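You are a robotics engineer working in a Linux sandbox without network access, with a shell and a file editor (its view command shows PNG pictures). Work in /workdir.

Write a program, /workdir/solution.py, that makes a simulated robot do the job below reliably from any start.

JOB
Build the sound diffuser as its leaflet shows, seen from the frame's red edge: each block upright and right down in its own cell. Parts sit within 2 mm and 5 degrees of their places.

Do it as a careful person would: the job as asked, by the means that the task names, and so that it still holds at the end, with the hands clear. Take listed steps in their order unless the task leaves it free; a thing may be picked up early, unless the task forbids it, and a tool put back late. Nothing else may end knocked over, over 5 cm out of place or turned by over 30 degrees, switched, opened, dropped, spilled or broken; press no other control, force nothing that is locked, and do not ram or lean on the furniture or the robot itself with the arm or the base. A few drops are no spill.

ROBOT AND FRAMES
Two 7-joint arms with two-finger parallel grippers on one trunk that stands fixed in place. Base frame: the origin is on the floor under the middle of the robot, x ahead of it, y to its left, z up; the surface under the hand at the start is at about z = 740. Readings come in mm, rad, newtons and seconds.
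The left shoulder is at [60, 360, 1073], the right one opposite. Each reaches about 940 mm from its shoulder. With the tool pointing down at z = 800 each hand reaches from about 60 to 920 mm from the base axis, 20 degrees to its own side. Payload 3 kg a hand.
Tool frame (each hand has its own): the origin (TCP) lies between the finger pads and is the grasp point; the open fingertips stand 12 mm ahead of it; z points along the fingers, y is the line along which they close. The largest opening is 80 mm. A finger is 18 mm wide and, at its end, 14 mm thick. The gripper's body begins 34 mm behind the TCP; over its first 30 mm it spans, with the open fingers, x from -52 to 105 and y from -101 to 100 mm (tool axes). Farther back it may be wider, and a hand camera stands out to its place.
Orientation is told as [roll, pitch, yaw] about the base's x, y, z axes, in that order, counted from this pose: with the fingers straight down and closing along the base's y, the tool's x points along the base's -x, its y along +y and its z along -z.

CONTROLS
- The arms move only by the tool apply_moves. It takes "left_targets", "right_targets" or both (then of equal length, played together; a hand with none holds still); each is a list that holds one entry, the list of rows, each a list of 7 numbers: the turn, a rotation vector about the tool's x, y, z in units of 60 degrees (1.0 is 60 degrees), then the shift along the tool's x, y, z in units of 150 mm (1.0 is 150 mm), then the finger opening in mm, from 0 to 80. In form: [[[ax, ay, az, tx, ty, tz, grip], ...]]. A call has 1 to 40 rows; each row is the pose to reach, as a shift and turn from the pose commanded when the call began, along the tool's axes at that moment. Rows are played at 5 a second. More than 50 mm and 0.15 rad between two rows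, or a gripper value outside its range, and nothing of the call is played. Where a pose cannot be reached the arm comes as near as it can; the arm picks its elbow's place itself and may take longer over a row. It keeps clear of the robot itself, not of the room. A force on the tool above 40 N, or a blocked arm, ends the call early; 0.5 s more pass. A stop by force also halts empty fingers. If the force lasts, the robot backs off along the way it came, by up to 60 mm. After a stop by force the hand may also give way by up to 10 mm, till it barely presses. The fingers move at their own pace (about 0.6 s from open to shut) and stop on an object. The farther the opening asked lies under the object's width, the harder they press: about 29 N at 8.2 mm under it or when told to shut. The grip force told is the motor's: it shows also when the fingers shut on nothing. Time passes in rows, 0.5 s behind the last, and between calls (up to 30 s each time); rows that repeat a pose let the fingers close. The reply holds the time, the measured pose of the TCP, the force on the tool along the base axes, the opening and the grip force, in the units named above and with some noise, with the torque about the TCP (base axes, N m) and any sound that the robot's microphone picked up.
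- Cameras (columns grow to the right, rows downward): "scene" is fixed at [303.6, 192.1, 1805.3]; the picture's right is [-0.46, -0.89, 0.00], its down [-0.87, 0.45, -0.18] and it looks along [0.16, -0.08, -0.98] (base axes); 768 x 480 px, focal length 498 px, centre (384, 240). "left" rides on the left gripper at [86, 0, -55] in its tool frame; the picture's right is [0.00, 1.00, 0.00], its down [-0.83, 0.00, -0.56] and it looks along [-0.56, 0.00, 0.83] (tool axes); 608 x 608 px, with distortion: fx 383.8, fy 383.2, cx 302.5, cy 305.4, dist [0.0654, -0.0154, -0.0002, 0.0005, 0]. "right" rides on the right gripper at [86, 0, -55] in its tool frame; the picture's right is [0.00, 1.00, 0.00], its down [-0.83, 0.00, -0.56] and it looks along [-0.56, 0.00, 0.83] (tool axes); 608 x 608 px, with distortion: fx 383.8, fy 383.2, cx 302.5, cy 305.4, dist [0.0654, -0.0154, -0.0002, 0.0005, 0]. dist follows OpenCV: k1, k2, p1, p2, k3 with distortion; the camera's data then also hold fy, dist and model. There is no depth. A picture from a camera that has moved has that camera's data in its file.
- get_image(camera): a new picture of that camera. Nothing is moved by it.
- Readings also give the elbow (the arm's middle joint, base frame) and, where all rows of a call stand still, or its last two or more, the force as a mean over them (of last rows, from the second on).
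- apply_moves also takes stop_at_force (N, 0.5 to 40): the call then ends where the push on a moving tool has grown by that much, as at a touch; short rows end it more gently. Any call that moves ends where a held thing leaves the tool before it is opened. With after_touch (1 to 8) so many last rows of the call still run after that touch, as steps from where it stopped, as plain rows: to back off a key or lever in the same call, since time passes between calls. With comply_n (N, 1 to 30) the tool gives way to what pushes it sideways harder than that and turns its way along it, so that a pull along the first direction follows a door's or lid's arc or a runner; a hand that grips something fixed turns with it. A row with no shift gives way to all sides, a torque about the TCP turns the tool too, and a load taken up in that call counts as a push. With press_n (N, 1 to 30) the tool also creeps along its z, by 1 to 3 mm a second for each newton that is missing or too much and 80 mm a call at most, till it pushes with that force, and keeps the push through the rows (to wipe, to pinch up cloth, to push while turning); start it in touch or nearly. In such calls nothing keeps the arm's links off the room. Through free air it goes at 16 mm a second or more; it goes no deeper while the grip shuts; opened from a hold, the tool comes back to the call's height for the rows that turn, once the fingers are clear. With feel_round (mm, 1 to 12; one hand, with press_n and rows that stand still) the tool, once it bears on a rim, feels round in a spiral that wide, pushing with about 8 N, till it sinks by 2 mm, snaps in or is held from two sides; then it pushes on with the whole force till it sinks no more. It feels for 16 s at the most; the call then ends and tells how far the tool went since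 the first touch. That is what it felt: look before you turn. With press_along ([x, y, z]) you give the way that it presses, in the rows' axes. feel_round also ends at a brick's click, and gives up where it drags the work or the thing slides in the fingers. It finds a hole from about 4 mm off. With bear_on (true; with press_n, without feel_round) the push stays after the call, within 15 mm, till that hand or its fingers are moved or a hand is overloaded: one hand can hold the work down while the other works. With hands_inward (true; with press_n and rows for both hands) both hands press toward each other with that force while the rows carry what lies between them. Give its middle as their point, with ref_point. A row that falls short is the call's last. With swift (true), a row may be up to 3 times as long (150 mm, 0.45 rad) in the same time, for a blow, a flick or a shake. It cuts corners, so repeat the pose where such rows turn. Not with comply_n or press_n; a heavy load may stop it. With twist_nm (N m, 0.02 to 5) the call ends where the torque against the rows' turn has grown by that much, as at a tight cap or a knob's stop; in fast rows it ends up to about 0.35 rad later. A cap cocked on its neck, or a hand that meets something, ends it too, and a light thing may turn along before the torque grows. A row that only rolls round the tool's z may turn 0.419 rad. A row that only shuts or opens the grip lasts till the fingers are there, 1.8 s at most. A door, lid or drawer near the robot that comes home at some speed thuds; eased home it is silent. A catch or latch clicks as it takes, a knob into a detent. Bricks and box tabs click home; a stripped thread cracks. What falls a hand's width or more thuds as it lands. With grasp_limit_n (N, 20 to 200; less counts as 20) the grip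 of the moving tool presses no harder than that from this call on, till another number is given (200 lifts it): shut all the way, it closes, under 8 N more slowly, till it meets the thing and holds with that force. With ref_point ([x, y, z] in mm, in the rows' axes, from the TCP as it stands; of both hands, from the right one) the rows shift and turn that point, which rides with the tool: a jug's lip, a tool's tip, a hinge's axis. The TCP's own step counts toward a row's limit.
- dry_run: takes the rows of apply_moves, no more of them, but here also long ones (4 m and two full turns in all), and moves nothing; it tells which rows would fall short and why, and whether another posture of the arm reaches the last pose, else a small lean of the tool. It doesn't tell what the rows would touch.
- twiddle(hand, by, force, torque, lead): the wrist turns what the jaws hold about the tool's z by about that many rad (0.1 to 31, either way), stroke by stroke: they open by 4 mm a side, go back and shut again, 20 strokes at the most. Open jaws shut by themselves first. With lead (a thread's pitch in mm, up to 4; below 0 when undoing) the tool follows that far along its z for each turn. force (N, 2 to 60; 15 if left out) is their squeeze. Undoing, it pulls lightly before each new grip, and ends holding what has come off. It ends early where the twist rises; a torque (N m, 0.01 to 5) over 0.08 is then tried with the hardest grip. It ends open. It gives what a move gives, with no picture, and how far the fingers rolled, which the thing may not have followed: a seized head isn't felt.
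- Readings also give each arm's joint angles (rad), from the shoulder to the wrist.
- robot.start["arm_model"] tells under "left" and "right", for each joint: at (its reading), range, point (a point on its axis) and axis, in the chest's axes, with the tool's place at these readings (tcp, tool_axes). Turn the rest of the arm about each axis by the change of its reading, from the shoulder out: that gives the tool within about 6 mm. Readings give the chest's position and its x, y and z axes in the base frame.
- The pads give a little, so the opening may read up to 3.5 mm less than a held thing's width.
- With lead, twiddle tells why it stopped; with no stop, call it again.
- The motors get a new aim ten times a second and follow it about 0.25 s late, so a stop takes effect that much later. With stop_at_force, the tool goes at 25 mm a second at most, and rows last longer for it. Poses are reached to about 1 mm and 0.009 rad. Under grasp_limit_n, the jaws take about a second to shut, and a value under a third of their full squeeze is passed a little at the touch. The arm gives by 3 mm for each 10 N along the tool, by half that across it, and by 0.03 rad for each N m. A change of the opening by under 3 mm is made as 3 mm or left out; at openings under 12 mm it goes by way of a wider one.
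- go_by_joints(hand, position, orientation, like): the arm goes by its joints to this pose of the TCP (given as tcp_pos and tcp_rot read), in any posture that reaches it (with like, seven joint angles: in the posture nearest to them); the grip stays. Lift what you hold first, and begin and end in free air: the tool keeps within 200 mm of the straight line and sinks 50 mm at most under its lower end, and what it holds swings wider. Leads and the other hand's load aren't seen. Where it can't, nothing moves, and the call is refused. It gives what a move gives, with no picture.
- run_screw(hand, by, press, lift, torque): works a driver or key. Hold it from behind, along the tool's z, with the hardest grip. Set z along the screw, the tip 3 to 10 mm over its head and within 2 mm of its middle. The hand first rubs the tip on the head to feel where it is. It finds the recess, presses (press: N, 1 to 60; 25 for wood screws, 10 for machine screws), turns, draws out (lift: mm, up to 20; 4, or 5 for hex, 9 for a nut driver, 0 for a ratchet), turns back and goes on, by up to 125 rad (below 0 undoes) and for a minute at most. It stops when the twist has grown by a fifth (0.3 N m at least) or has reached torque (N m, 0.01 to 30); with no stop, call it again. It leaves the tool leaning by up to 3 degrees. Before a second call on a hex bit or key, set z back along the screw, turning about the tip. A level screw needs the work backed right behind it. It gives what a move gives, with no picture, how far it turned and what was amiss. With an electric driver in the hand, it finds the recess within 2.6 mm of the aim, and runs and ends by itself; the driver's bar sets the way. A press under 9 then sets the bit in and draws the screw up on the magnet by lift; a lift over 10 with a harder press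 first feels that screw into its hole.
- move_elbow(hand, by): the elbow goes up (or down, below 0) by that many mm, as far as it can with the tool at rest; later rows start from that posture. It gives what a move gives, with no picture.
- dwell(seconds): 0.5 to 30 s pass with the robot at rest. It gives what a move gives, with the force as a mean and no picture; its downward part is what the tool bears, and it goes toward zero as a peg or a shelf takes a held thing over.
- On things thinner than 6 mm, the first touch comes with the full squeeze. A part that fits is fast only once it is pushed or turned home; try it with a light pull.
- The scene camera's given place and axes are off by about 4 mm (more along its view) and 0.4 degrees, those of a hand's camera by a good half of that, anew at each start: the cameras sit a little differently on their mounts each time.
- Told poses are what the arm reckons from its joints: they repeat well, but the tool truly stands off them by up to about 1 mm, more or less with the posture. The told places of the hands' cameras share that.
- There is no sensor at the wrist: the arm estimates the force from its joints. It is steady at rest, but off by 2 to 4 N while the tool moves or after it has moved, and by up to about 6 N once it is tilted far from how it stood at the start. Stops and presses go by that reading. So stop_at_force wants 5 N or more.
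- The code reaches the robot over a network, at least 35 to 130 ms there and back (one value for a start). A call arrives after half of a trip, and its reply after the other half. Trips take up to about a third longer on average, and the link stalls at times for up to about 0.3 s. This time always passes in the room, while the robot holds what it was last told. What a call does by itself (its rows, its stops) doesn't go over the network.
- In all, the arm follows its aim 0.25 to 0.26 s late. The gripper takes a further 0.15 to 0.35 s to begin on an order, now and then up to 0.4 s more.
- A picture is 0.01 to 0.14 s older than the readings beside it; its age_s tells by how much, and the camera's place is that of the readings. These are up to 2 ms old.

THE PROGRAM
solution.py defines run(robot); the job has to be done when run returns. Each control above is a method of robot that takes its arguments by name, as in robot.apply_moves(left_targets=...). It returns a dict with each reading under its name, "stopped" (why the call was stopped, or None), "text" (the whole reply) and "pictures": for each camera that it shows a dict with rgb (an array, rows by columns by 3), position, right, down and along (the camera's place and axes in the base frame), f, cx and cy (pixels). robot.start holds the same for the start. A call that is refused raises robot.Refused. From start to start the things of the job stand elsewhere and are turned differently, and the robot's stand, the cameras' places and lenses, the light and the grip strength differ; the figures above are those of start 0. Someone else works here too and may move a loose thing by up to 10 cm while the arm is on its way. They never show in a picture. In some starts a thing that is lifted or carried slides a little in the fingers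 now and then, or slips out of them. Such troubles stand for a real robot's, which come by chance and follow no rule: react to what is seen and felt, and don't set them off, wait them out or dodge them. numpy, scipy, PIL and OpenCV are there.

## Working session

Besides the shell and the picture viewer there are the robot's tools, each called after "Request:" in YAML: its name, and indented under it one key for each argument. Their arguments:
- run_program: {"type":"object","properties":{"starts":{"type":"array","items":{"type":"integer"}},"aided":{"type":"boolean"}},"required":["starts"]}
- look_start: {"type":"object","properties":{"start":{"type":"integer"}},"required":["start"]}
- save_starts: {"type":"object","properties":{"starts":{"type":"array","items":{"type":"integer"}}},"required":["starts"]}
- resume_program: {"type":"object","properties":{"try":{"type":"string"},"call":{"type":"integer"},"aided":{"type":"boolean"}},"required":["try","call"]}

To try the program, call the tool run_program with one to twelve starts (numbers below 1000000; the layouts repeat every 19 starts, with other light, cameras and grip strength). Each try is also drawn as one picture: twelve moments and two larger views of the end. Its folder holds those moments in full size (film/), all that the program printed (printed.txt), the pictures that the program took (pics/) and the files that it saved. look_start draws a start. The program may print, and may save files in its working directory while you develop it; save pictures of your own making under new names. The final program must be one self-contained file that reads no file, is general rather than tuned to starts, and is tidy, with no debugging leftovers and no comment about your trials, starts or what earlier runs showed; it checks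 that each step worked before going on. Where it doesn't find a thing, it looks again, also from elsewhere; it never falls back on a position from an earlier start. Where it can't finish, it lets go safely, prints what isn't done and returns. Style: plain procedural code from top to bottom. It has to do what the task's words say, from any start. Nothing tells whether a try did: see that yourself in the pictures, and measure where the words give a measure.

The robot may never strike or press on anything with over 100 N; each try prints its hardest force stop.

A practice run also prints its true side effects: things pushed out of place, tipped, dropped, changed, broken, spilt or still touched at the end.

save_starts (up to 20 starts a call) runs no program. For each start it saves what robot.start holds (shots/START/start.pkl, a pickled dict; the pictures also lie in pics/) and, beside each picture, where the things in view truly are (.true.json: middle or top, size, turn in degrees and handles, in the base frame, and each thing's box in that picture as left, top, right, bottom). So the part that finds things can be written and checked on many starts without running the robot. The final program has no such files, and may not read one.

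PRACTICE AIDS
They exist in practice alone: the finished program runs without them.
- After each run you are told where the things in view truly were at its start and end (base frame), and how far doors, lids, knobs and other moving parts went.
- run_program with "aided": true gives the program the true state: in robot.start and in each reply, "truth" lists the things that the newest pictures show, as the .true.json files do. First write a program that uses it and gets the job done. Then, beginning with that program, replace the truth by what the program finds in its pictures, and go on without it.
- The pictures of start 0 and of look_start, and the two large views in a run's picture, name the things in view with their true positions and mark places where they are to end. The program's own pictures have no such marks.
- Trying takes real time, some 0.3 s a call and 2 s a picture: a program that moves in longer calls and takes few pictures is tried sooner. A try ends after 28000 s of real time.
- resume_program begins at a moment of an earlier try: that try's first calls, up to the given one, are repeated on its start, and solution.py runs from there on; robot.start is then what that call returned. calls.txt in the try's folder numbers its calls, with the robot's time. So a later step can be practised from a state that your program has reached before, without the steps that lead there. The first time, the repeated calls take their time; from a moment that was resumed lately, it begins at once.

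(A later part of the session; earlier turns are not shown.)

View /workdir/tmp/m0.png

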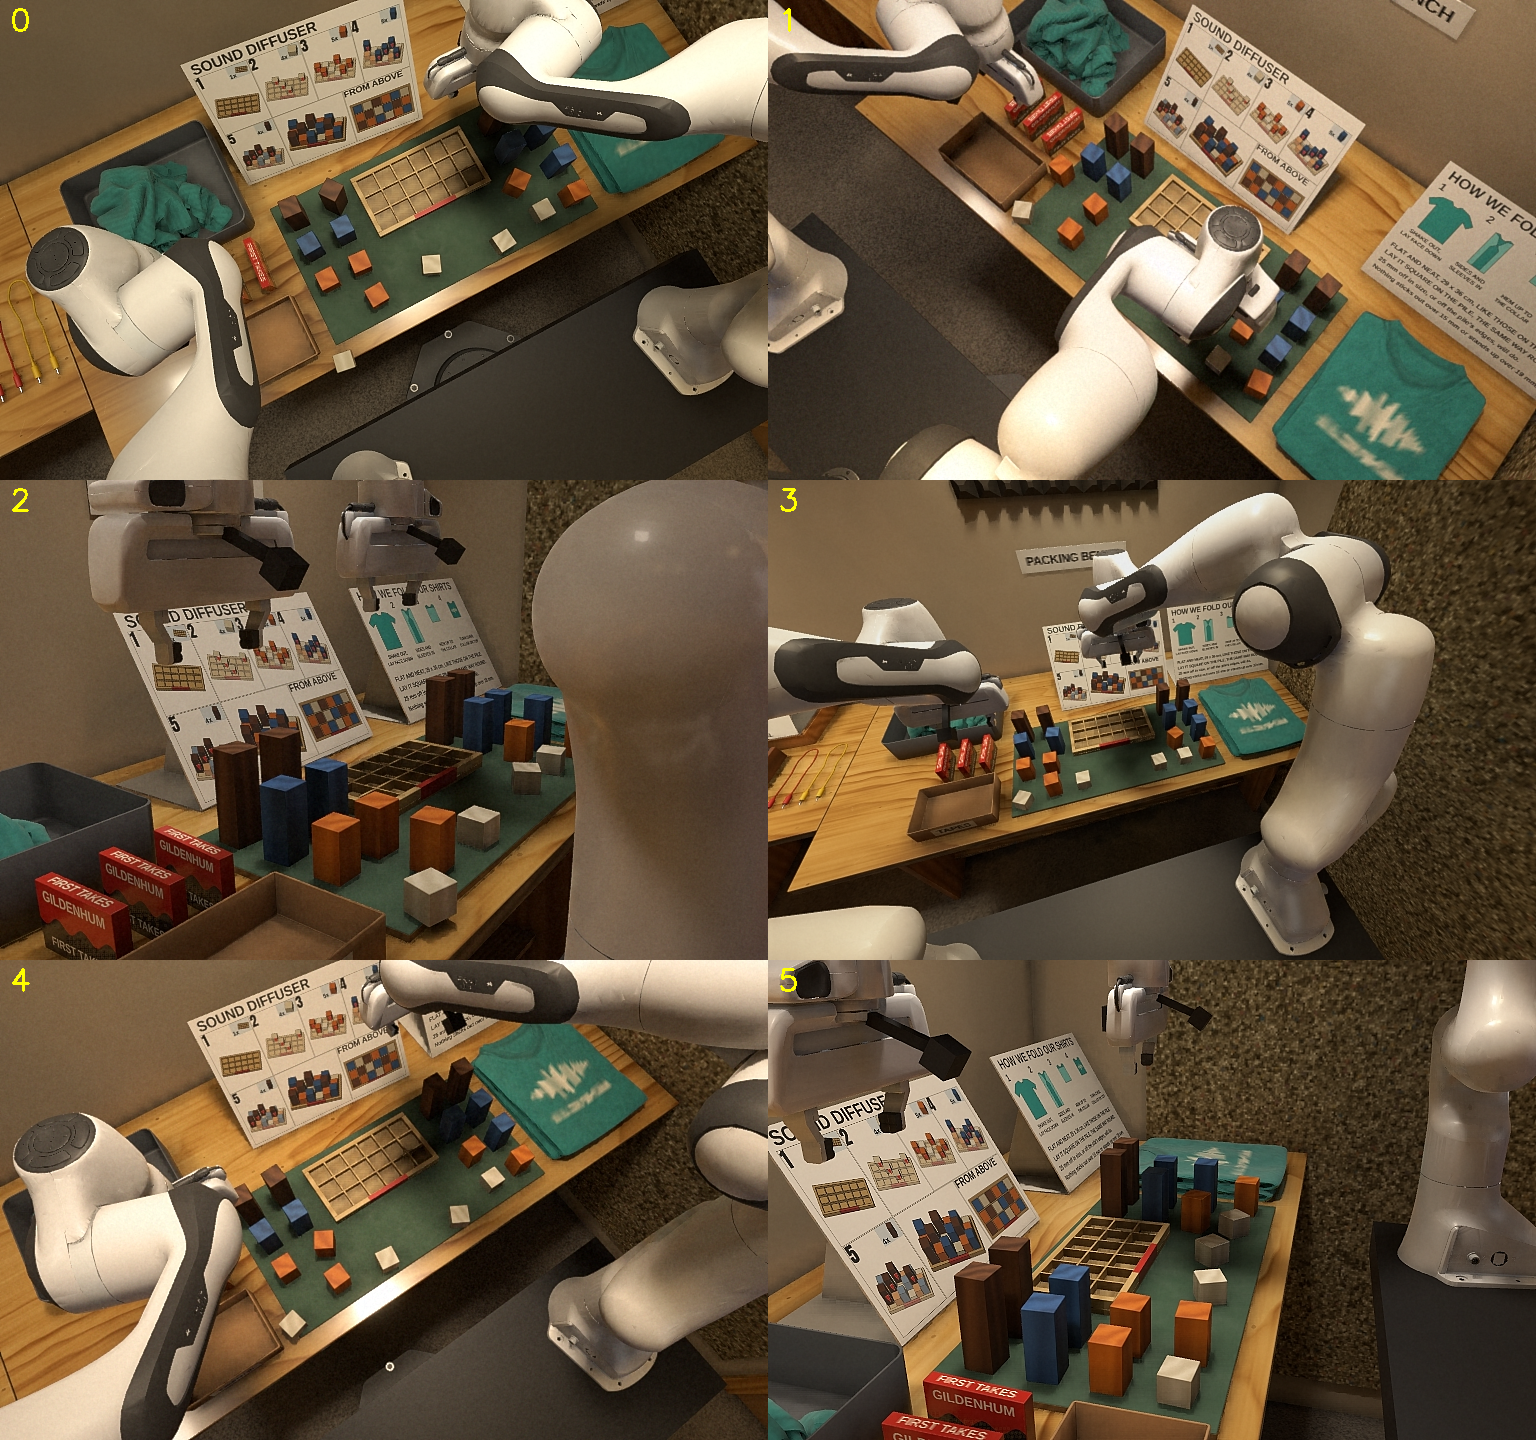

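View /workdir/tmp/m1.png

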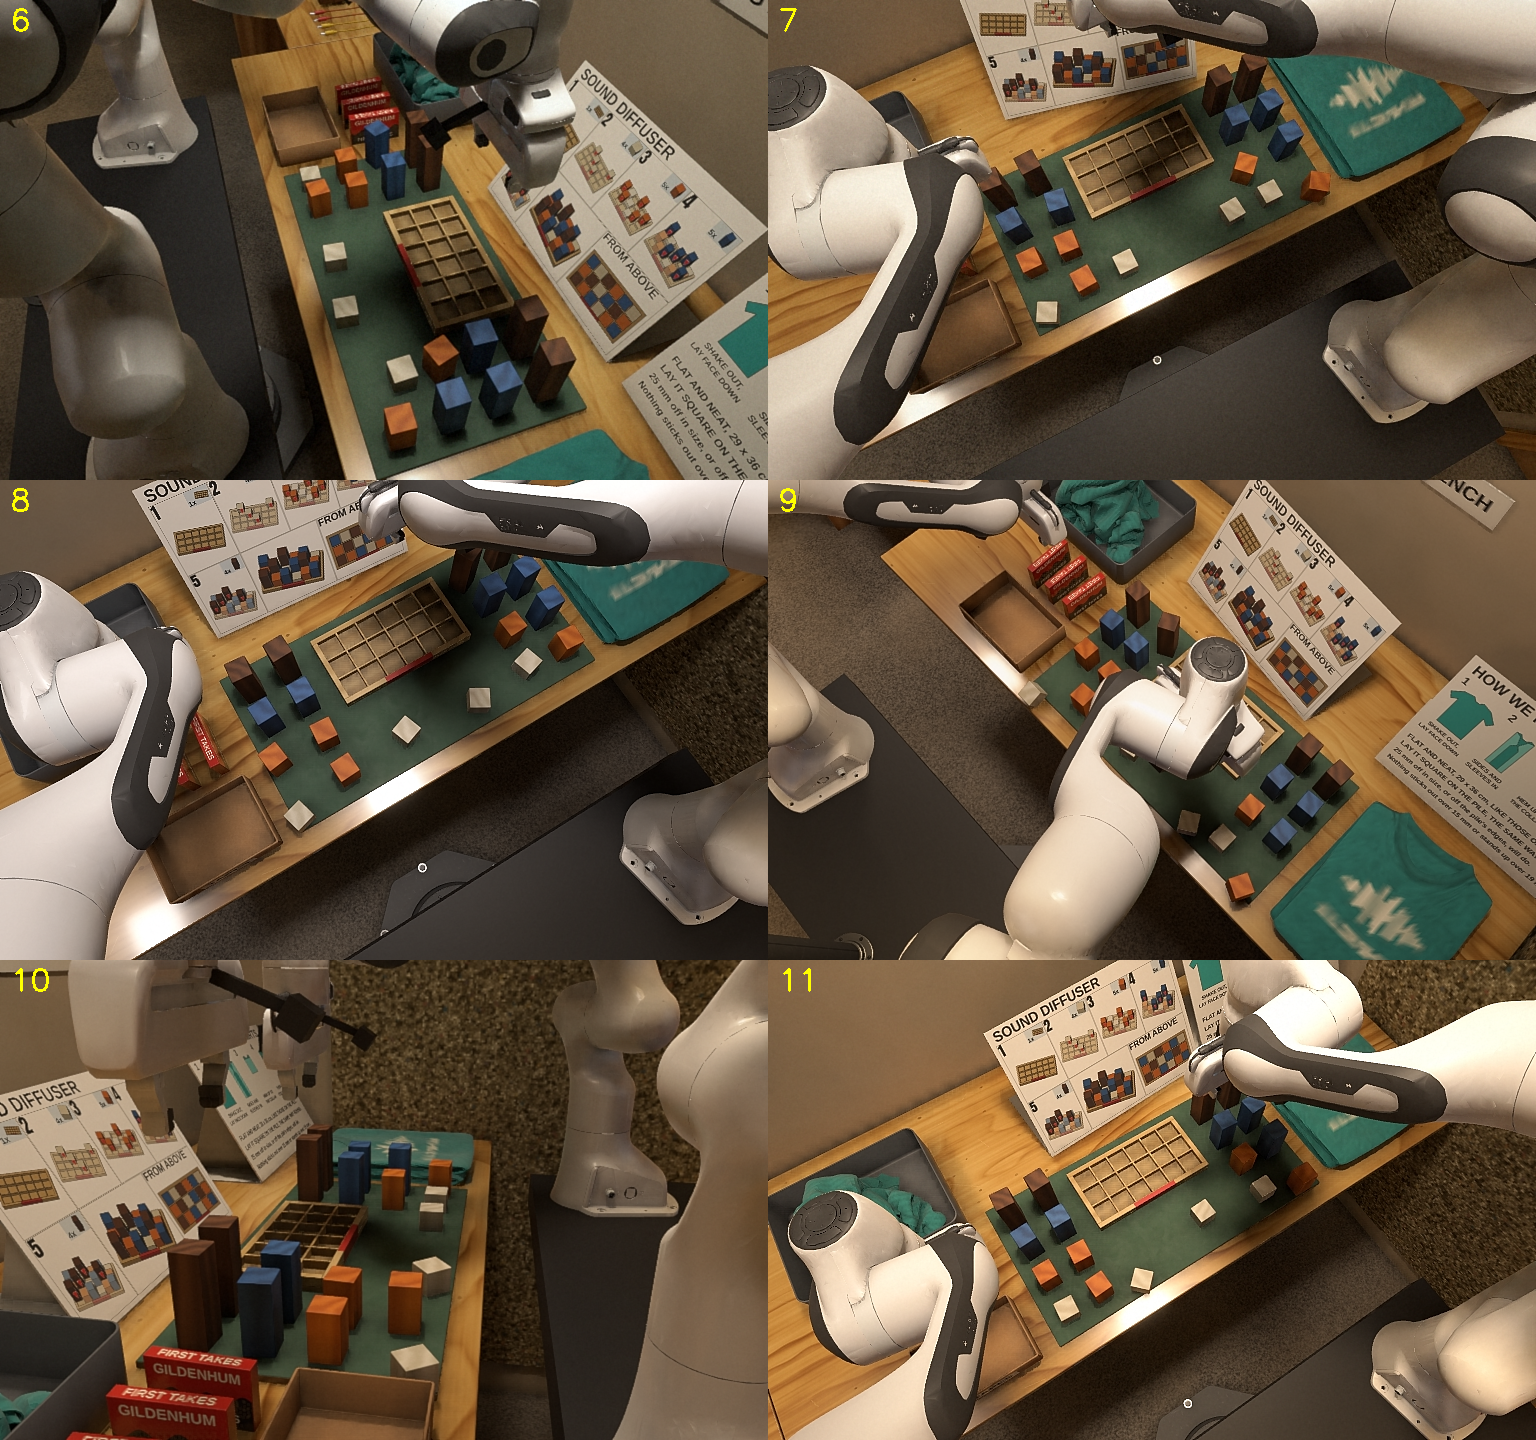

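View /workdir/tmp/m2.png

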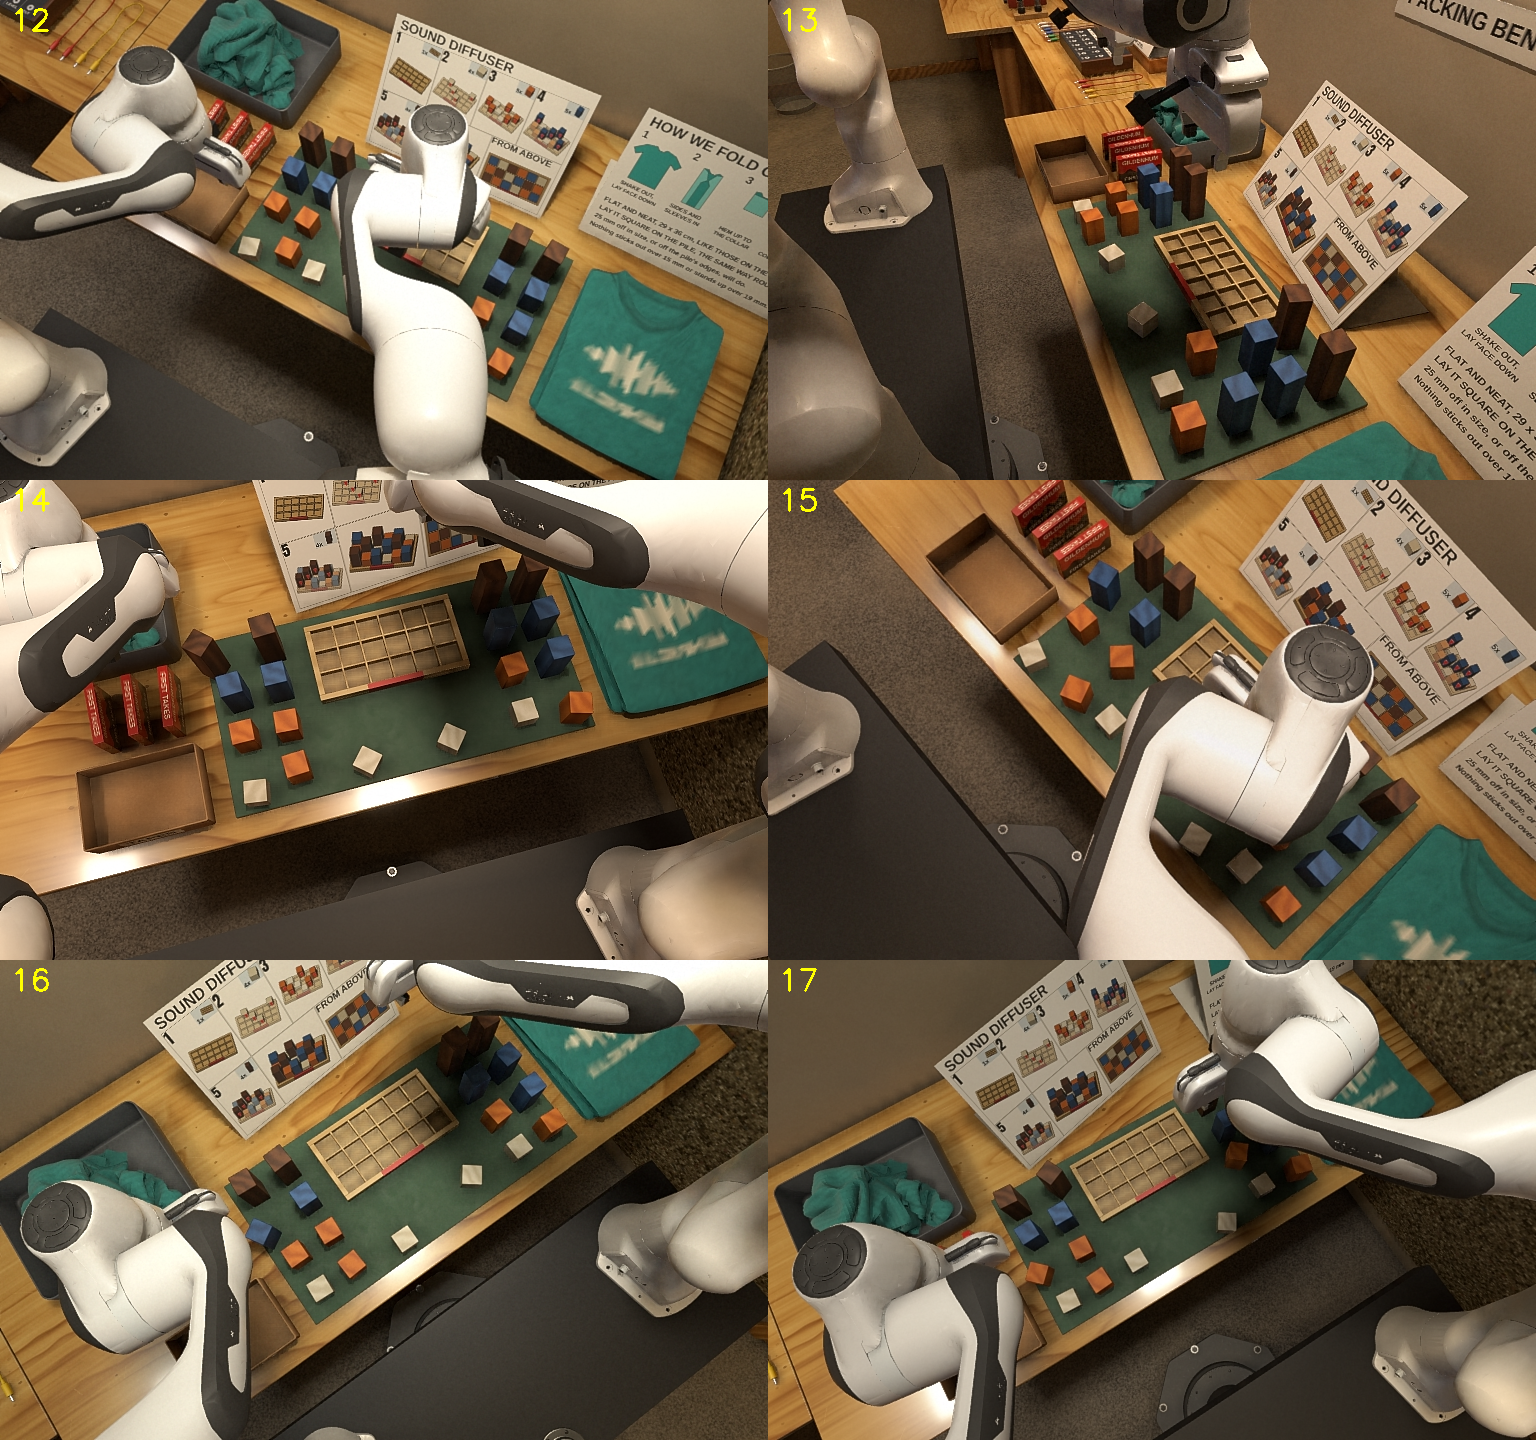

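```bash
cd /workdir; cat > solution.py <<'E'
import numpy as np, pickle, time
from scipy.spatial.transform import Rotation as Rot
R0=np.diag([-1.,1,-1])
def run(robot):
    S={'r':robot.start}
    def pose(h):
        r=S['r']; return np.array(r[h+'_tcp_pos']), Rot.from_euler('xyz',r[h+'_tcp_rot']).as_matrix()@R0
    def go(h,p,rpy,grip=80):
        p0,Ra=pose(h); Rb=Rot.from_euler('xyz',rpy,degrees=True).as_matrix()@R0
        d=Ra.T@(np.array(p)-p0); w=Rot.from_matrix(Ra.T@Rb).as_rotvec()
        n=int(max(np.linalg.norm(d)/40,np.linalg.norm(w)/.13))+1
        rows=[list(w*k/n/(np.pi/3))+list(d*k/n/150)+[grip] for k in list(range(1,n+1))+[n]]
        r=robot.apply_moves(**{h+'_targets':[rows]}); S['r']=r
        print(h,p,rpy,r[h+'_tcp_pos'],r[h+'_tcp_rot'],r['stopped'],list(r.get('pictures',{})),r['time'])
        return r
    pics=[]
    def snap(h):
        r=robot.get_image(camera=h); pics.append((h,r['pictures'][h],pose(h))); return r
    r=go('left',[480,480,1080],[0,0,0]); print(r['text'])
    go('right',[450,-30,1080],[0,0,0]); r=snap('right'); print(r['text'], list(r))
    go('right',[450,-30,1050],[0,20,0]); snap('right')
    go('right',[520,-30,900],[0,0,0]); snap('right')
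    go('right',[520,-30,900],[0,20,0]); snap('right')
    go('right',[520,-30,920],[0,10,40]); snap('right')
    go('right',[520,-30,920],[0,10,-40]); snap('right')
    go('right',[540,-30,830],[0,0,0]); snap('right')
    go('right',[600,-30,920],[0,0,0]); snap('right')
    go('right',[560,30,1000],[0,-10,0]); snap('right')
    go('right',[450,-250,1050],[0,20,0]); snap('right')
    go('left',[420,200,1050],[0,20,0]); snap('left')
    go('left',[330,287,900],[0,0,0]); snap('left')
    go('left',[301,287,820],[0,0,-9]); snap('left')
    pickle.dump(pics,open('pics.pkl','wb'))
E
```

```text
(no output)
```

Request:
run_program:
  starts: [0]

```text
start 0: the program ran to its end; ended at 28 s after 27 calls; force stops 0; side effects: none; picture: runs/003_start0/film.png
truly, at the start (base frame, mm): white diffuser block middle [392.0, 38.0, 768.0], turned 67.0 degrees; white diffuser block middle [366.0, -120.0, 768.0], turned -175.0 degrees; white diffuser block middle [301.0, 287.0, 759.0], turned 81.0 degrees; white diffuser block middle [386.0, -228.0, 768.0], turned -90.0 degrees; orange diffuser block middle [386.0, 168.0, 782.0], turned -87.0 degrees; orange diffuser block middle [386.0, -302.0, 782.0], turned -93.0 degrees; orange diffuser block middle [461.0, 242.0, 782.0], turned -90.0 degrees; orange diffuser block middle [462.0, -205.0, 782.0], turned 127.0 degrees; orange diffuser block middle [461.0, 168.0, 782.0], turned -94.0 degrees; blue diffuser block middle [461.0, -302.0, 796.0], turned -90.0 degrees; blue diffuser block middle [536.0, 242.0, 796.0], turned -87.0 degrees; blue diffuser block middle [536.0, -228.0, 796.0], turned -94.0 degrees; blue diffuser block middle [536.0, 168.0, 796.0], turned -90.0 degrees; blue diffuser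 block middle [536.0, -302.0, 796.0], turned -87.0 degrees; brown diffuser block middle [611.0, 242.0, 810.0], turned -94.0 degrees; brown diffuser block middle [611.0, -228.0, 810.0], turned -90.0 degrees
truly, at the end (base frame, mm): white diffuser block middle [392.0, 38.0, 768.0], turned 67.0 degrees; white diffuser block middle [366.0, -120.0, 768.0], turned -175.0 degrees; white diffuser block middle [301.0, 287.0, 759.0], turned 81.0 degrees; white diffuser block middle [386.0, -228.0, 768.0], turned -90.0 degrees; orange diffuser block middle [386.0, 168.0, 782.0], turned -87.0 degrees; orange diffuser block middle [386.0, -302.0, 782.0], turned -93.0 degrees; orange diffuser block middle [461.0, 242.0, 782.0], turned -90.0 degrees; orange diffuser block middle [462.0, -205.0, 782.0], turned 127.0 degrees; orange diffuser block middle [461.0, 168.0, 782.0], turned -94.0 degrees; blue diffuser block middle [461.0, -302.0, 796.0], turned -90.0 degrees; blue diffuser block middle [536.0, 242.0, 796.0], turned -87.0 degrees; blue diffuser block middle [536.0, -228.0, 796.0], turned -94.0 degrees; blue diffuser block middle [536.0, 168.0, 796.0], turned -90.0 degrees; blue diffuser block middle [536.0, -302.0, 796.0], turned -87.0 degrees; brown diffuser block middle [611.0, 242.0, 810.0], turned -94.0 degrees; brown diffuser block middle [611.0, -228.0, 810.0], turned -90.0 degrees
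left [480, 480, 1080] [0, 0, 0] [479.6, 479.6, 1079.8] [0.0, -0.002, 0.002] None [] 1.4
time: 1.4
left_tcp_pos: [479.6, 479.6, 1079.8]
left_tcp_rot: [0.0, -0.002, 0.002]
left_ft_force: [1.1, -1.7, -1.4]
left_moment: [0.27, 0.03, -0.09]
left_grip_width: 80.1
left_grip_force: 0.2
left_joint angles: [-0.236, -0.342, -0.038, 2.412, -0.014, 1.07, -0.265]
left_elbow: [32.0, 356.0, 1398.0]
right_tcp_pos: [621.2, -150.8, 1009.5]
right_tcp_rot: [0.0, 0.0, 0.002]
right_ft_force: [0.9, -0.7, 0.5]
right_moment: [0.09, 0.12, 0.03]
right_grip_width: 80.1
right_grip_force: 0.0
right_joint angles: [0.291, 0.213, 0.07, 1.957, -0.017, 0.972, 0.368]
right_elbow: [198.9, -312.0, 1364.2]
left joints allow a turn about the tool's z of: [4.189, -2.443]
chest position: [-0.1, 0.1, 1073.1]
chest axes: [[1.0, 0.0001, 0.0], [-0.0001, 1.0, 0.0], [0.0, 0.0, 1.0]]
right [450, -30, 1080] [0, 0, 0] [449.8, -29.9, 1080.2] [0.0, -0.002, 0.0] None [] 3.4
taken ['stopped', 'text', 'taken', 'pictures']
right [450, -30, 1050] [0, 20, 0] [450.4, -30.0, 1050.2] [0.003, 0.351, 0.003] None [] 5.0
right [520, -30, 900] [0, 0, 0] [519.7, -30.2, 899.8] [0.0, -0.002, -0.003] None [] 6.9
right [520, -30, 900] [0, 20, 0] [519.7, -30.7, 900.3] [0.0, 0.353, 0.0] None [] 8.4
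right [520, -30, 920] [0, 10, 40] [520.5, -30.1, 919.9] [-0.003, 0.175, 0.7] None [] 10.5
right [520, -30, 920] [0, 10, -40] [520.5, -29.6, 919.5] [-0.003, 0.176, -0.705] None [] 13.6
right [540, -30, 830] [0, 0, 0] [539.9, -30.2, 830.7] [0.005, -0.007, 0.002] None [] 15.7
right [600, -30, 920] [0, 0, 0] [599.6, -29.9, 919.6] [-0.003, -0.002, 0.0] None [] 17.2
right [560, 30, 1000] [0, -10, 0] [560.7, 30.4, 1000.2] [0.0, -0.171, 0.006] None [] 18.8
right [450, -250, 1050] [0, 20, 0] [449.2, -249.5, 1050.3] [0.002, 0.353, -0.004] None [] 21.3
left [420, 200, 1050] [0, 20, 0] [419.4, 200.1, 1049.9] [0.0, 0.353, -0.003] None [] 23.8
left [330, 287, 900] [0, 0, 0] [330.1, 287.5, 900.6] [0.0, -0.002, -0.002] None [] 26.4
left [301, 287, 820] [0, 0, -9] [300.5, 286.5, 819.9] [-0.001, 0.005, -0.155] None [] 28.0
```

```bash
cd /workdir; ls -R runs/003_start0 | head -70; cat runs/003_start0/calls.txt | head; python3 -c "
import pickle,cv2,numpy as np
P=pickle.load(open('runs/003_start0/pics.pkl','rb'))
ims=[p[1]['rgb'][:,:,::-1] for p in P]
ims+=[np.zeros_like(ims[0])]*6
for k in range(3): cv2.imwrite(f'tmp/e{k}.png',np.vstack([np.hstack(ims[k*6+j*3:k*6+j*3+3]) for j in range(2)]))
"
```

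```text
runs/003_start0:
calls.txt
film
film.png
pics
pics.pkl
printed.txt
solution.py

runs/003_start0/film:
00_0s.png
01_5s.png
02_5s.png
03_11s.png
04_11s.png
05_16s.png
06_16s.png
07_21s.png
08_21s.png
09_26s.png
10_26s.png
11_28s.png

runs/003_start0/pics:
000_left.json
000_left.png
000_right.json
000_right.png
000_scene.json
000_scene.png
003_right.json
003_right.png
005_right.json
005_right.png
008_right.json
008_right.png
010_right.json
010_right.png
013_right.json
013_right.png
015_right.json
015_right.png
018_right.json
018_right.png
020_right.json
020_right.png
022_right.json
022_right.png
025_right.json
025_right.png
027_left.json
027_left.png
030_left.json
030_left.png
032_left.json
032_left.png
1 1.4 s apply_moves
2 3.4 s apply_moves
3 3.5 s get_image
4 5.0 s apply_moves
5 5.0 s get_image
6 6.9 s apply_moves
7 7.0 s get_image
8 8.4 s apply_moves
9 8.5 s get_image
10 10.5 s apply_moves
```

View /workdir/tmp/e0.png

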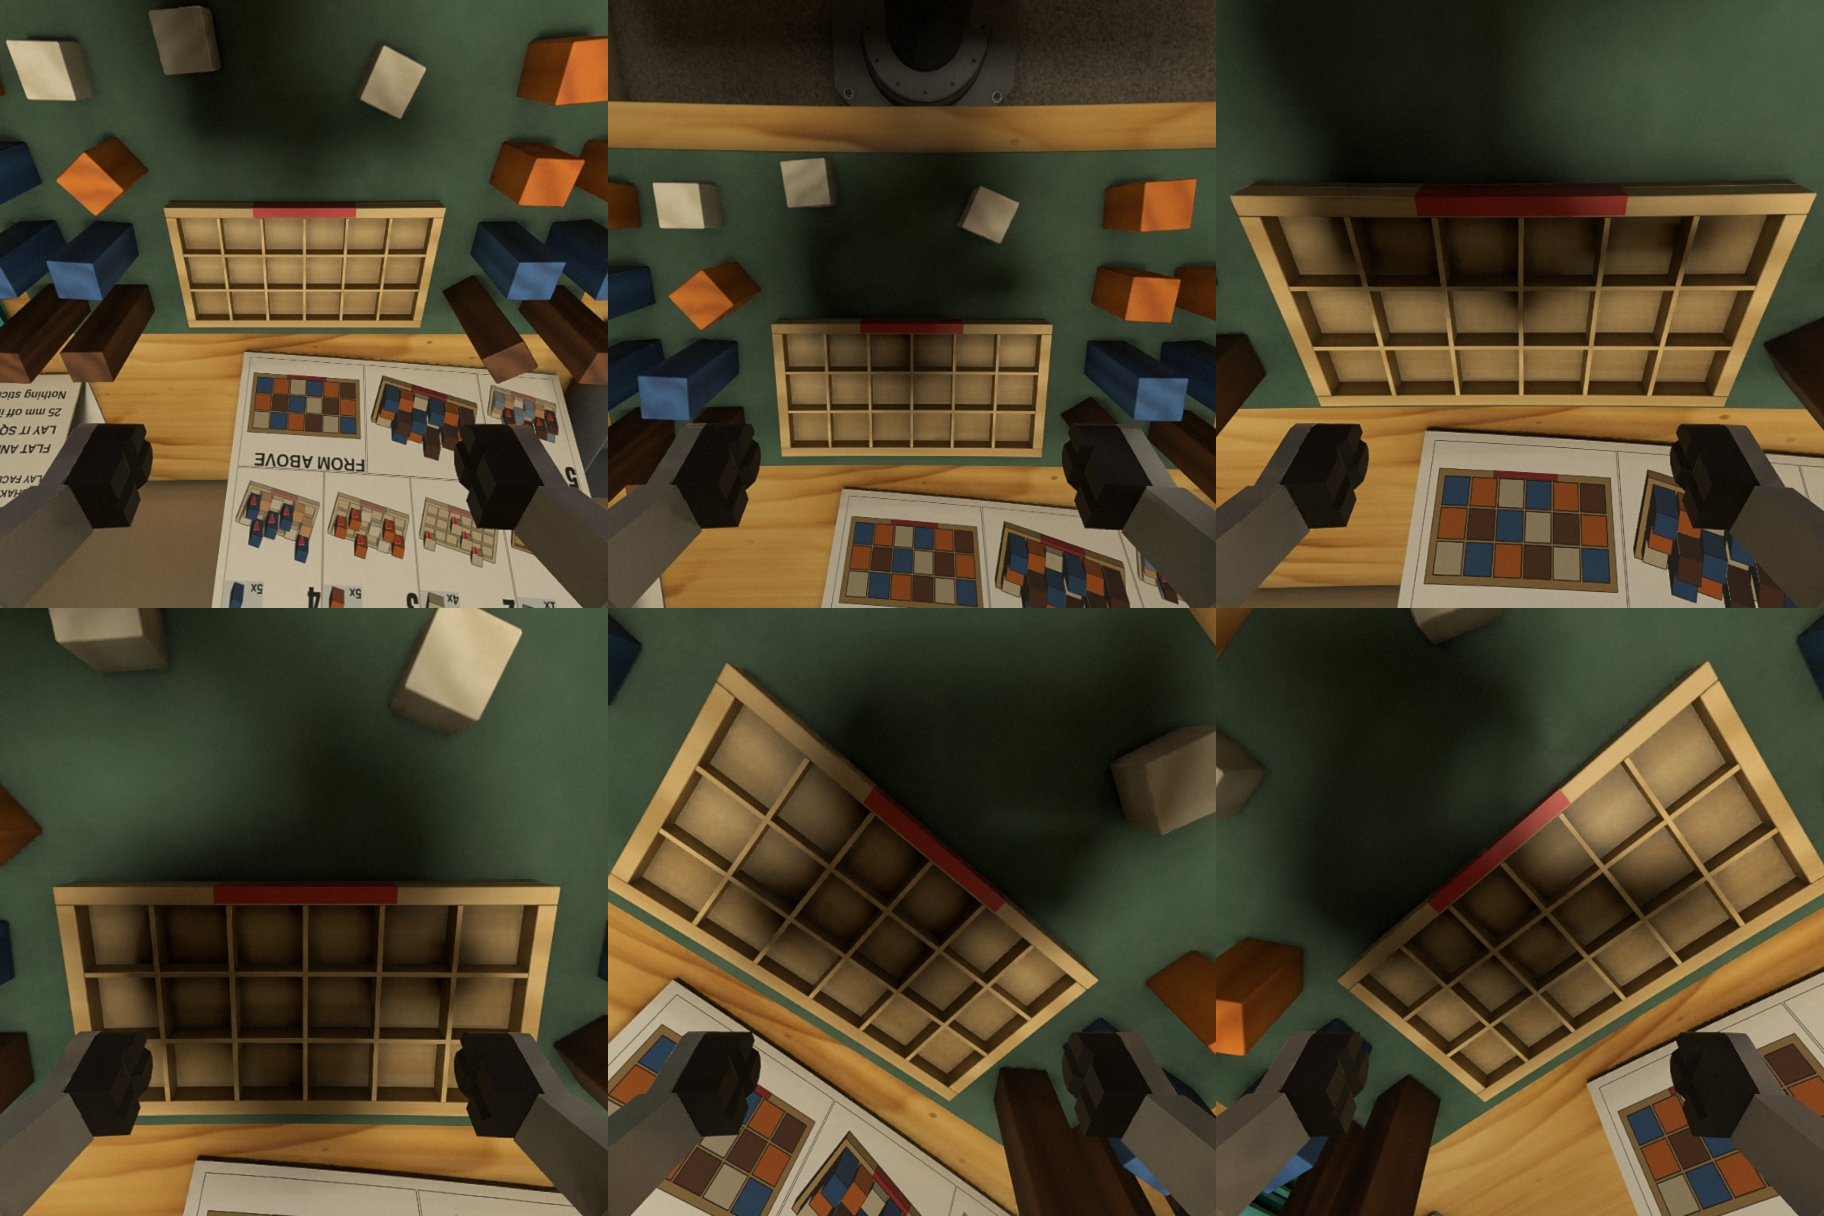

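View /workdir/tmp/e1.png

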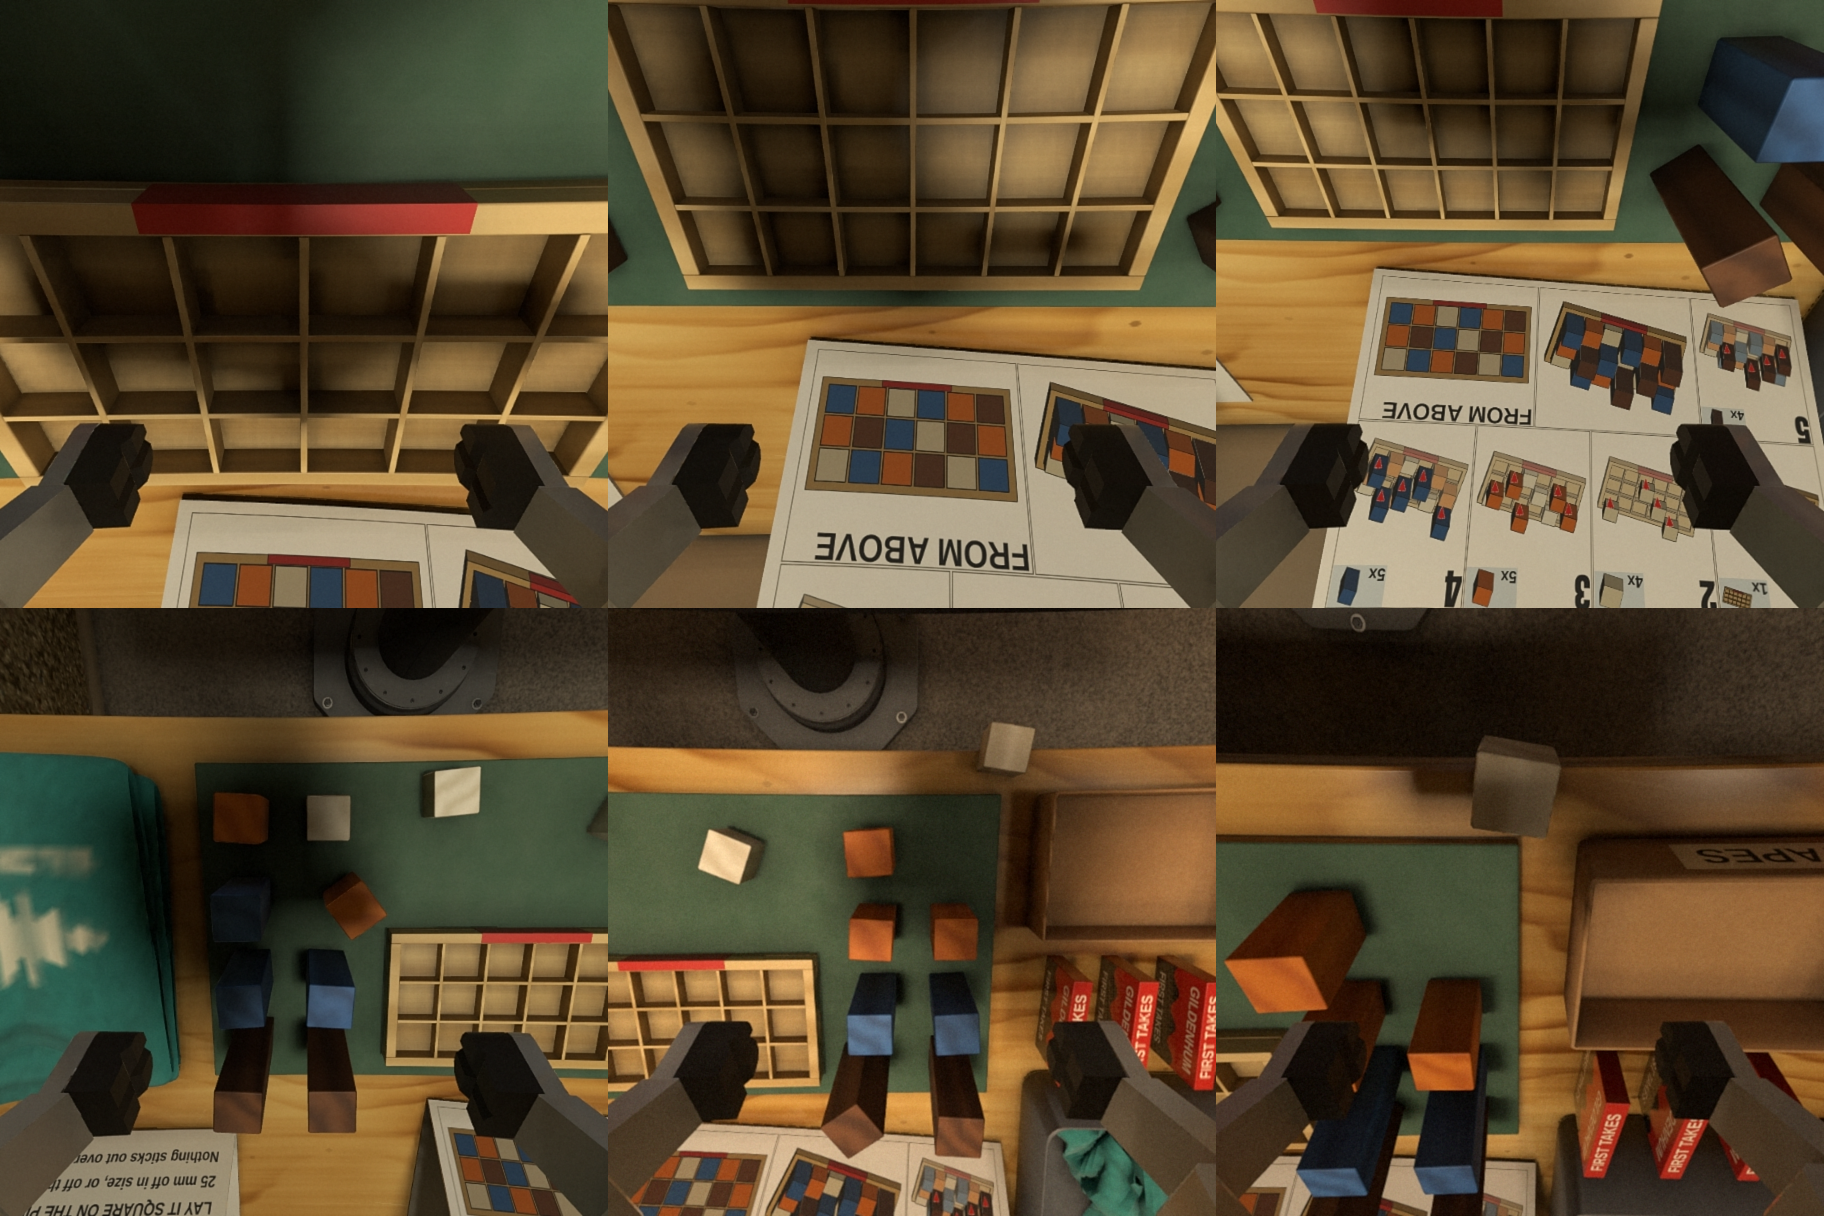

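```bash
cd /workdir; python3 -c "
import json,glob,collections
C=collections.Counter()
for f in glob.glob('shots/*/pics/*.true.json'):
    for t in json.load(open(f))['things']:
        C[t['name']]+=1
        if 'block' not in t['name'] and C[t['name']]<3: print(f,t)
print(C)
import pickle,cv2,numpy as np
ims=[]
for i in range(19):
    d=pickle.load(open(f'shots/{i}/start.pkl','rb'))['pictures']
    for c in ['left','right']:
        p=d[c]; print(i,c,p['f'],p.get('fy'),p['cx'],p['cy'],p.get('dist'),p['rgb'].shape,(p['position']-pickle.load(open(f'shots/{i}/start.pkl','rb'))[c+'_tcp_pos']).round(1),p['along'])
    m=cv2.resize(d['right']['rgb'][::-1,::-1,::-1],(380,380),interpolation=cv2.INTER_AREA); cv2.putText(m,str(i),(10,30),0,1,(0,255,255),2); ims.append(m)
ims.append(ims[0]*0)
cv2.imwrite('tmp/a.png',np.vstack([np.hstack(ims[j*5:j*5+5]) for j in range(4)]))
"
```

```text
Counter({'orange diffuser block': 285, 'blue diffuser block': 285, 'white diffuser block': 228, 'brown diffuser block': 114})
0 left 383.8 383.2 302.5 305.4 [ 0.0654 -0.0154 -0.0002  0.0005  0.    ] (608, 608, 3) [-86.1   0.1  54.8] [ 5.637e-01 -2.000e-04 -8.260e-01]
0 right 383.8 383.2 302.5 305.4 [ 0.0654 -0.0154 -0.0002  0.0005  0.    ] (608, 608, 3) [-86.4  -0.5  55. ] [ 5.629e-01 -1.000e-04 -8.265e-01]
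1 left 383.8 383.2 302.5 305.4 [ 0.0654 -0.0154 -0.0002  0.0005  0.    ] (608, 608, 3) [-86.2  -0.3  54.7] [ 5.624e-01 -1.000e-04 -8.269e-01]
1 right 383.8 383.2 302.5 305.4 [ 0.0654 -0.0154 -0.0002  0.0005  0.    ] (608, 608, 3) [-84.6  -0.9  55.2] [ 5.621e-01  5.000e-04 -8.272e-01]
2 left 383.8 383.2 302.5 305.4 [ 0.0654 -0.0154 -0.0002  0.0005  0.    ] (608, 608, 3) [-85.9   0.2  54.7] [ 0.5621  0.0015 -0.8271]
2 right 383.8 383.2 302.5 305.4 [ 0.0654 -0.0154 -0.0002  0.0005  0.    ] (608, 608, 3) [-86.4  -1.3  55.1] [ 5.643e-01  8.000e-04 -8.256e-01]
3 left 383.8 383.2 302.5 305.4 [ 0.0654 -0.0154 -0.0002  0.0005  0.    ] (608, 608, 3) [-85.1  -0.5  54.9] [ 0.5619  0.002  -0.8272]
3 right 383.8 383.2 302.5 305.4 [ 0.0654 -0.0154 -0.0002  0.0005  0.    ] (608, 608, 3) [-85.4   1.6  55. ] [ 0.5625  0.0019 -0.8267]
4 left 383.8 383.2 302.5 305.4 [ 0.0654 -0.0154 -0.0002  0.0005  0.    ] (608, 608, 3) [-85.6   0.1  54.8] [ 0.5602  0.001  -0.8284]
4 right 383.8 383.2 302.5 305.4 [ 0.0654 -0.0154 -0.0002  0.0005  0.    ] (608, 608, 3) [-87.3  -0.7  55.1] [ 5.630e-01  8.000e-04 -8.265e-01]
5 left 383.8 383.2 302.5 305.4 [ 0.0654 -0.0154 -0.0002  0.0005  0.    ] (608, 608, 3) [-86.   -0.5  54.7] [ 5.618e-01 -1.000e-04 -8.272e-01]
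5 right 383.8 383.2 302.5 305.4 [ 0.0654 -0.0154 -0.0002  0.0005  0.    ] (608, 608, 3) [-84.6  -1.2  55.3] [ 0.5613  0.     -0.8277]
6 left 383.8 383.2 302.5 305.4 [ 0.0654 -0.0154 -0.0002  0.0005  0.    ] (608, 608, 3) [-86.1  -0.1  54.4] [ 5.621e-01  2.000e-04 -8.270e-01]
6 right 383.8 383.2 302.5 305.4 [ 0.0654 -0.0154 -0.0002  0.0005  0.    ] (608, 608, 3) [-84.3  -1.1  55.1] [ 5.619e-01 -4.000e-04 -8.273e-01]
7 left 383.8 383.2 302.5 305.4 [ 0.0654 -0.0154 -0.0002  0.0005  0.    ] (608, 608, 3) [-85.9   0.2  54.6] [ 5.621e-01 -6.000e-04 -8.270e-01]
7 right 383.8 383.2 302.5 305.4 [ 0.0654 -0.0154 -0.0002  0.0005  0.    ] (608, 608, 3) [-86.5  -0.6  54.9] [ 5.632e-01 -4.000e-04 -8.263e-01]
8 left 383.8 383.2 302.5 305.4 [ 0.0654 -0.0154 -0.0002  0.0005  0.    ] (608, 608, 3) [-85.3  -0.3  54.7] [ 5.613e-01 -6.000e-04 -8.276e-01]
8 right 383.8 383.2 302.5 305.4 [ 0.0654 -0.0154 -0.0002  0.0005  0.    ] (608, 608, 3) [-84.9   1.1  55.3] [ 5.614e-01  1.000e-04 -8.276e-01]
9 left 383.8 383.2 302.5 305.4 [ 0.0654 -0.0154 -0.0002  0.0005  0.    ] (608, 608, 3) [-85.3   0.7  54.7] [ 5.649e-01  4.000e-04 -8.252e-01]
9 right 383.8 383.2 302.5 305.4 [ 0.0654 -0.0154 -0.0002  0.0005  0.    ] (608, 608, 3) [-86.6   1.1  55.2] [ 0.5626 -0.001  -0.8267]
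10 left 383.8 383.2 302.5 305.4 [ 0.0654 -0.0154 -0.0002  0.0005  0.    ] (608, 608, 3) [-85.9  -0.3  55. ] [ 5.613e-01  2.000e-04 -8.276e-01]
10 right 383.8 383.2 302.5 305.4 [ 0.0654 -0.0154 -0.0002  0.0005  0.    ] (608, 608, 3) [-84.8  -1.1  54.6] [ 5.619e-01  4.000e-04 -8.273e-01]
11 left 383.8 383.2 302.5 305.4 [ 0.0654 -0.0154 -0.0002  0.0005  0.    ] (608, 608, 3) [-85.8  -0.2  54.9] [ 5.627e-01 -5.000e-04 -8.267e-01]
11 right 383.8 383.2 302.5 305.4 [ 0.0654 -0.0154 -0.0002  0.0005  0.    ] (608, 608, 3) [-84.5  -0.7  54.9] [ 5.624e-01 -7.000e-04 -8.269e-01]
12 left 383.8 383.2 302.5 305.4 [ 0.0654 -0.0154 -0.0002  0.0005  0.    ] (608, 608, 3) [-85.7   0.4  54.6] [ 0.5613 -0.0011 -0.8276]
12 right 383.8 383.2 302.5 305.4 [ 0.0654 -0.0154 -0.0002  0.0005  0.    ] (608, 608, 3) [-86.9  -0.5  55.1] [ 5.614e-01 -7.000e-04 -8.276e-01]
13 left 383.8 383.2 302.5 305.4 [ 0.0654 -0.0154 -0.0002  0.0005  0.    ] (608, 608, 3) [-86.    0.   54.8] [ 5.618e-01 -1.000e-04 -8.272e-01]
13 right 383.8 383.2 302.5 305.4 [ 0.0654 -0.0154 -0.0002  0.0005  0.    ] (608, 608, 3) [-86.4  -1.7  54.9] [ 0.5628  0.0014 -0.8266]
14 left 383.8 383.2 302.5 305.4 [ 0.0654 -0.0154 -0.0002  0.0005  0.    ] (608, 608, 3) [-85.9  -0.7  54.4] [ 5.634e-01  8.000e-04 -8.261e-01]
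14 right 383.8 383.2 302.5 305.4 [ 0.0654 -0.0154 -0.0002  0.0005  0.    ] (608, 608, 3) [-84.6  -0.4  55. ] [ 0.5627  0.0014 -0.8266]
15 left 383.8 383.2 302.5 305.4 [ 0.0654 -0.0154 -0.0002  0.0005  0.    ] (608, 608, 3) [-86.2  -0.5  54.7] [ 5.622e-01  1.000e-04 -8.271e-01]
15 right 383.8 383.2 302.5 305.4 [ 0.0654 -0.0154 -0.0002  0.0005  0.    ] (608, 608, 3) [-84.2  -0.3  55.2] [ 5.618e-01 -6.000e-04 -8.273e-01]
16 left 383.8 383.2 302.5 305.4 [ 0.0654 -0.0154 -0.0002  0.0005  0.    ] (608, 608, 3) [-86.2  -0.1  55.1] [ 0.5635  0.0015 -0.8261]
16 right 383.8 383.2 302.5 305.4 [ 0.0654 -0.0154 -0.0002  0.0005  0.    ] (608, 608, 3) [-85.5  -1.2  55. ] [ 0.5629  0.0013 -0.8266]
17 left 383.8 383.2 302.5 305.4 [ 0.0654 -0.0154 -0.0002  0.0005  0.    ] (608, 608, 3) [-84.8  -0.3  53. ] [ 5.619e-01  7.000e-04 -8.273e-01]
17 right 383.8 383.2 302.5 305.4 [ 0.0654 -0.0154 -0.0002  0.0005  0.    ] (608, 608, 3) [-85.2  -1.1  55.2] [ 5.617e-01  3.000e-04 -8.273e-01]
18 left 383.8 383.2 302.5 305.4 [ 0.0654 -0.0154 -0.0002  0.0005  0.    ] (608, 608, 3) [-85.4   0.1  55.2] [ 5.629e-01 -1.000e-04 -8.265e-01]
18 right 383.8 383.2 302.5 305.4 [ 0.0654 -0.0154 -0.0002  0.0005  0.    ] (608, 608, 3) [-86.6   0.8  55.3] [ 5.623e-01 -1.000e-04 -8.270e-01]
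```

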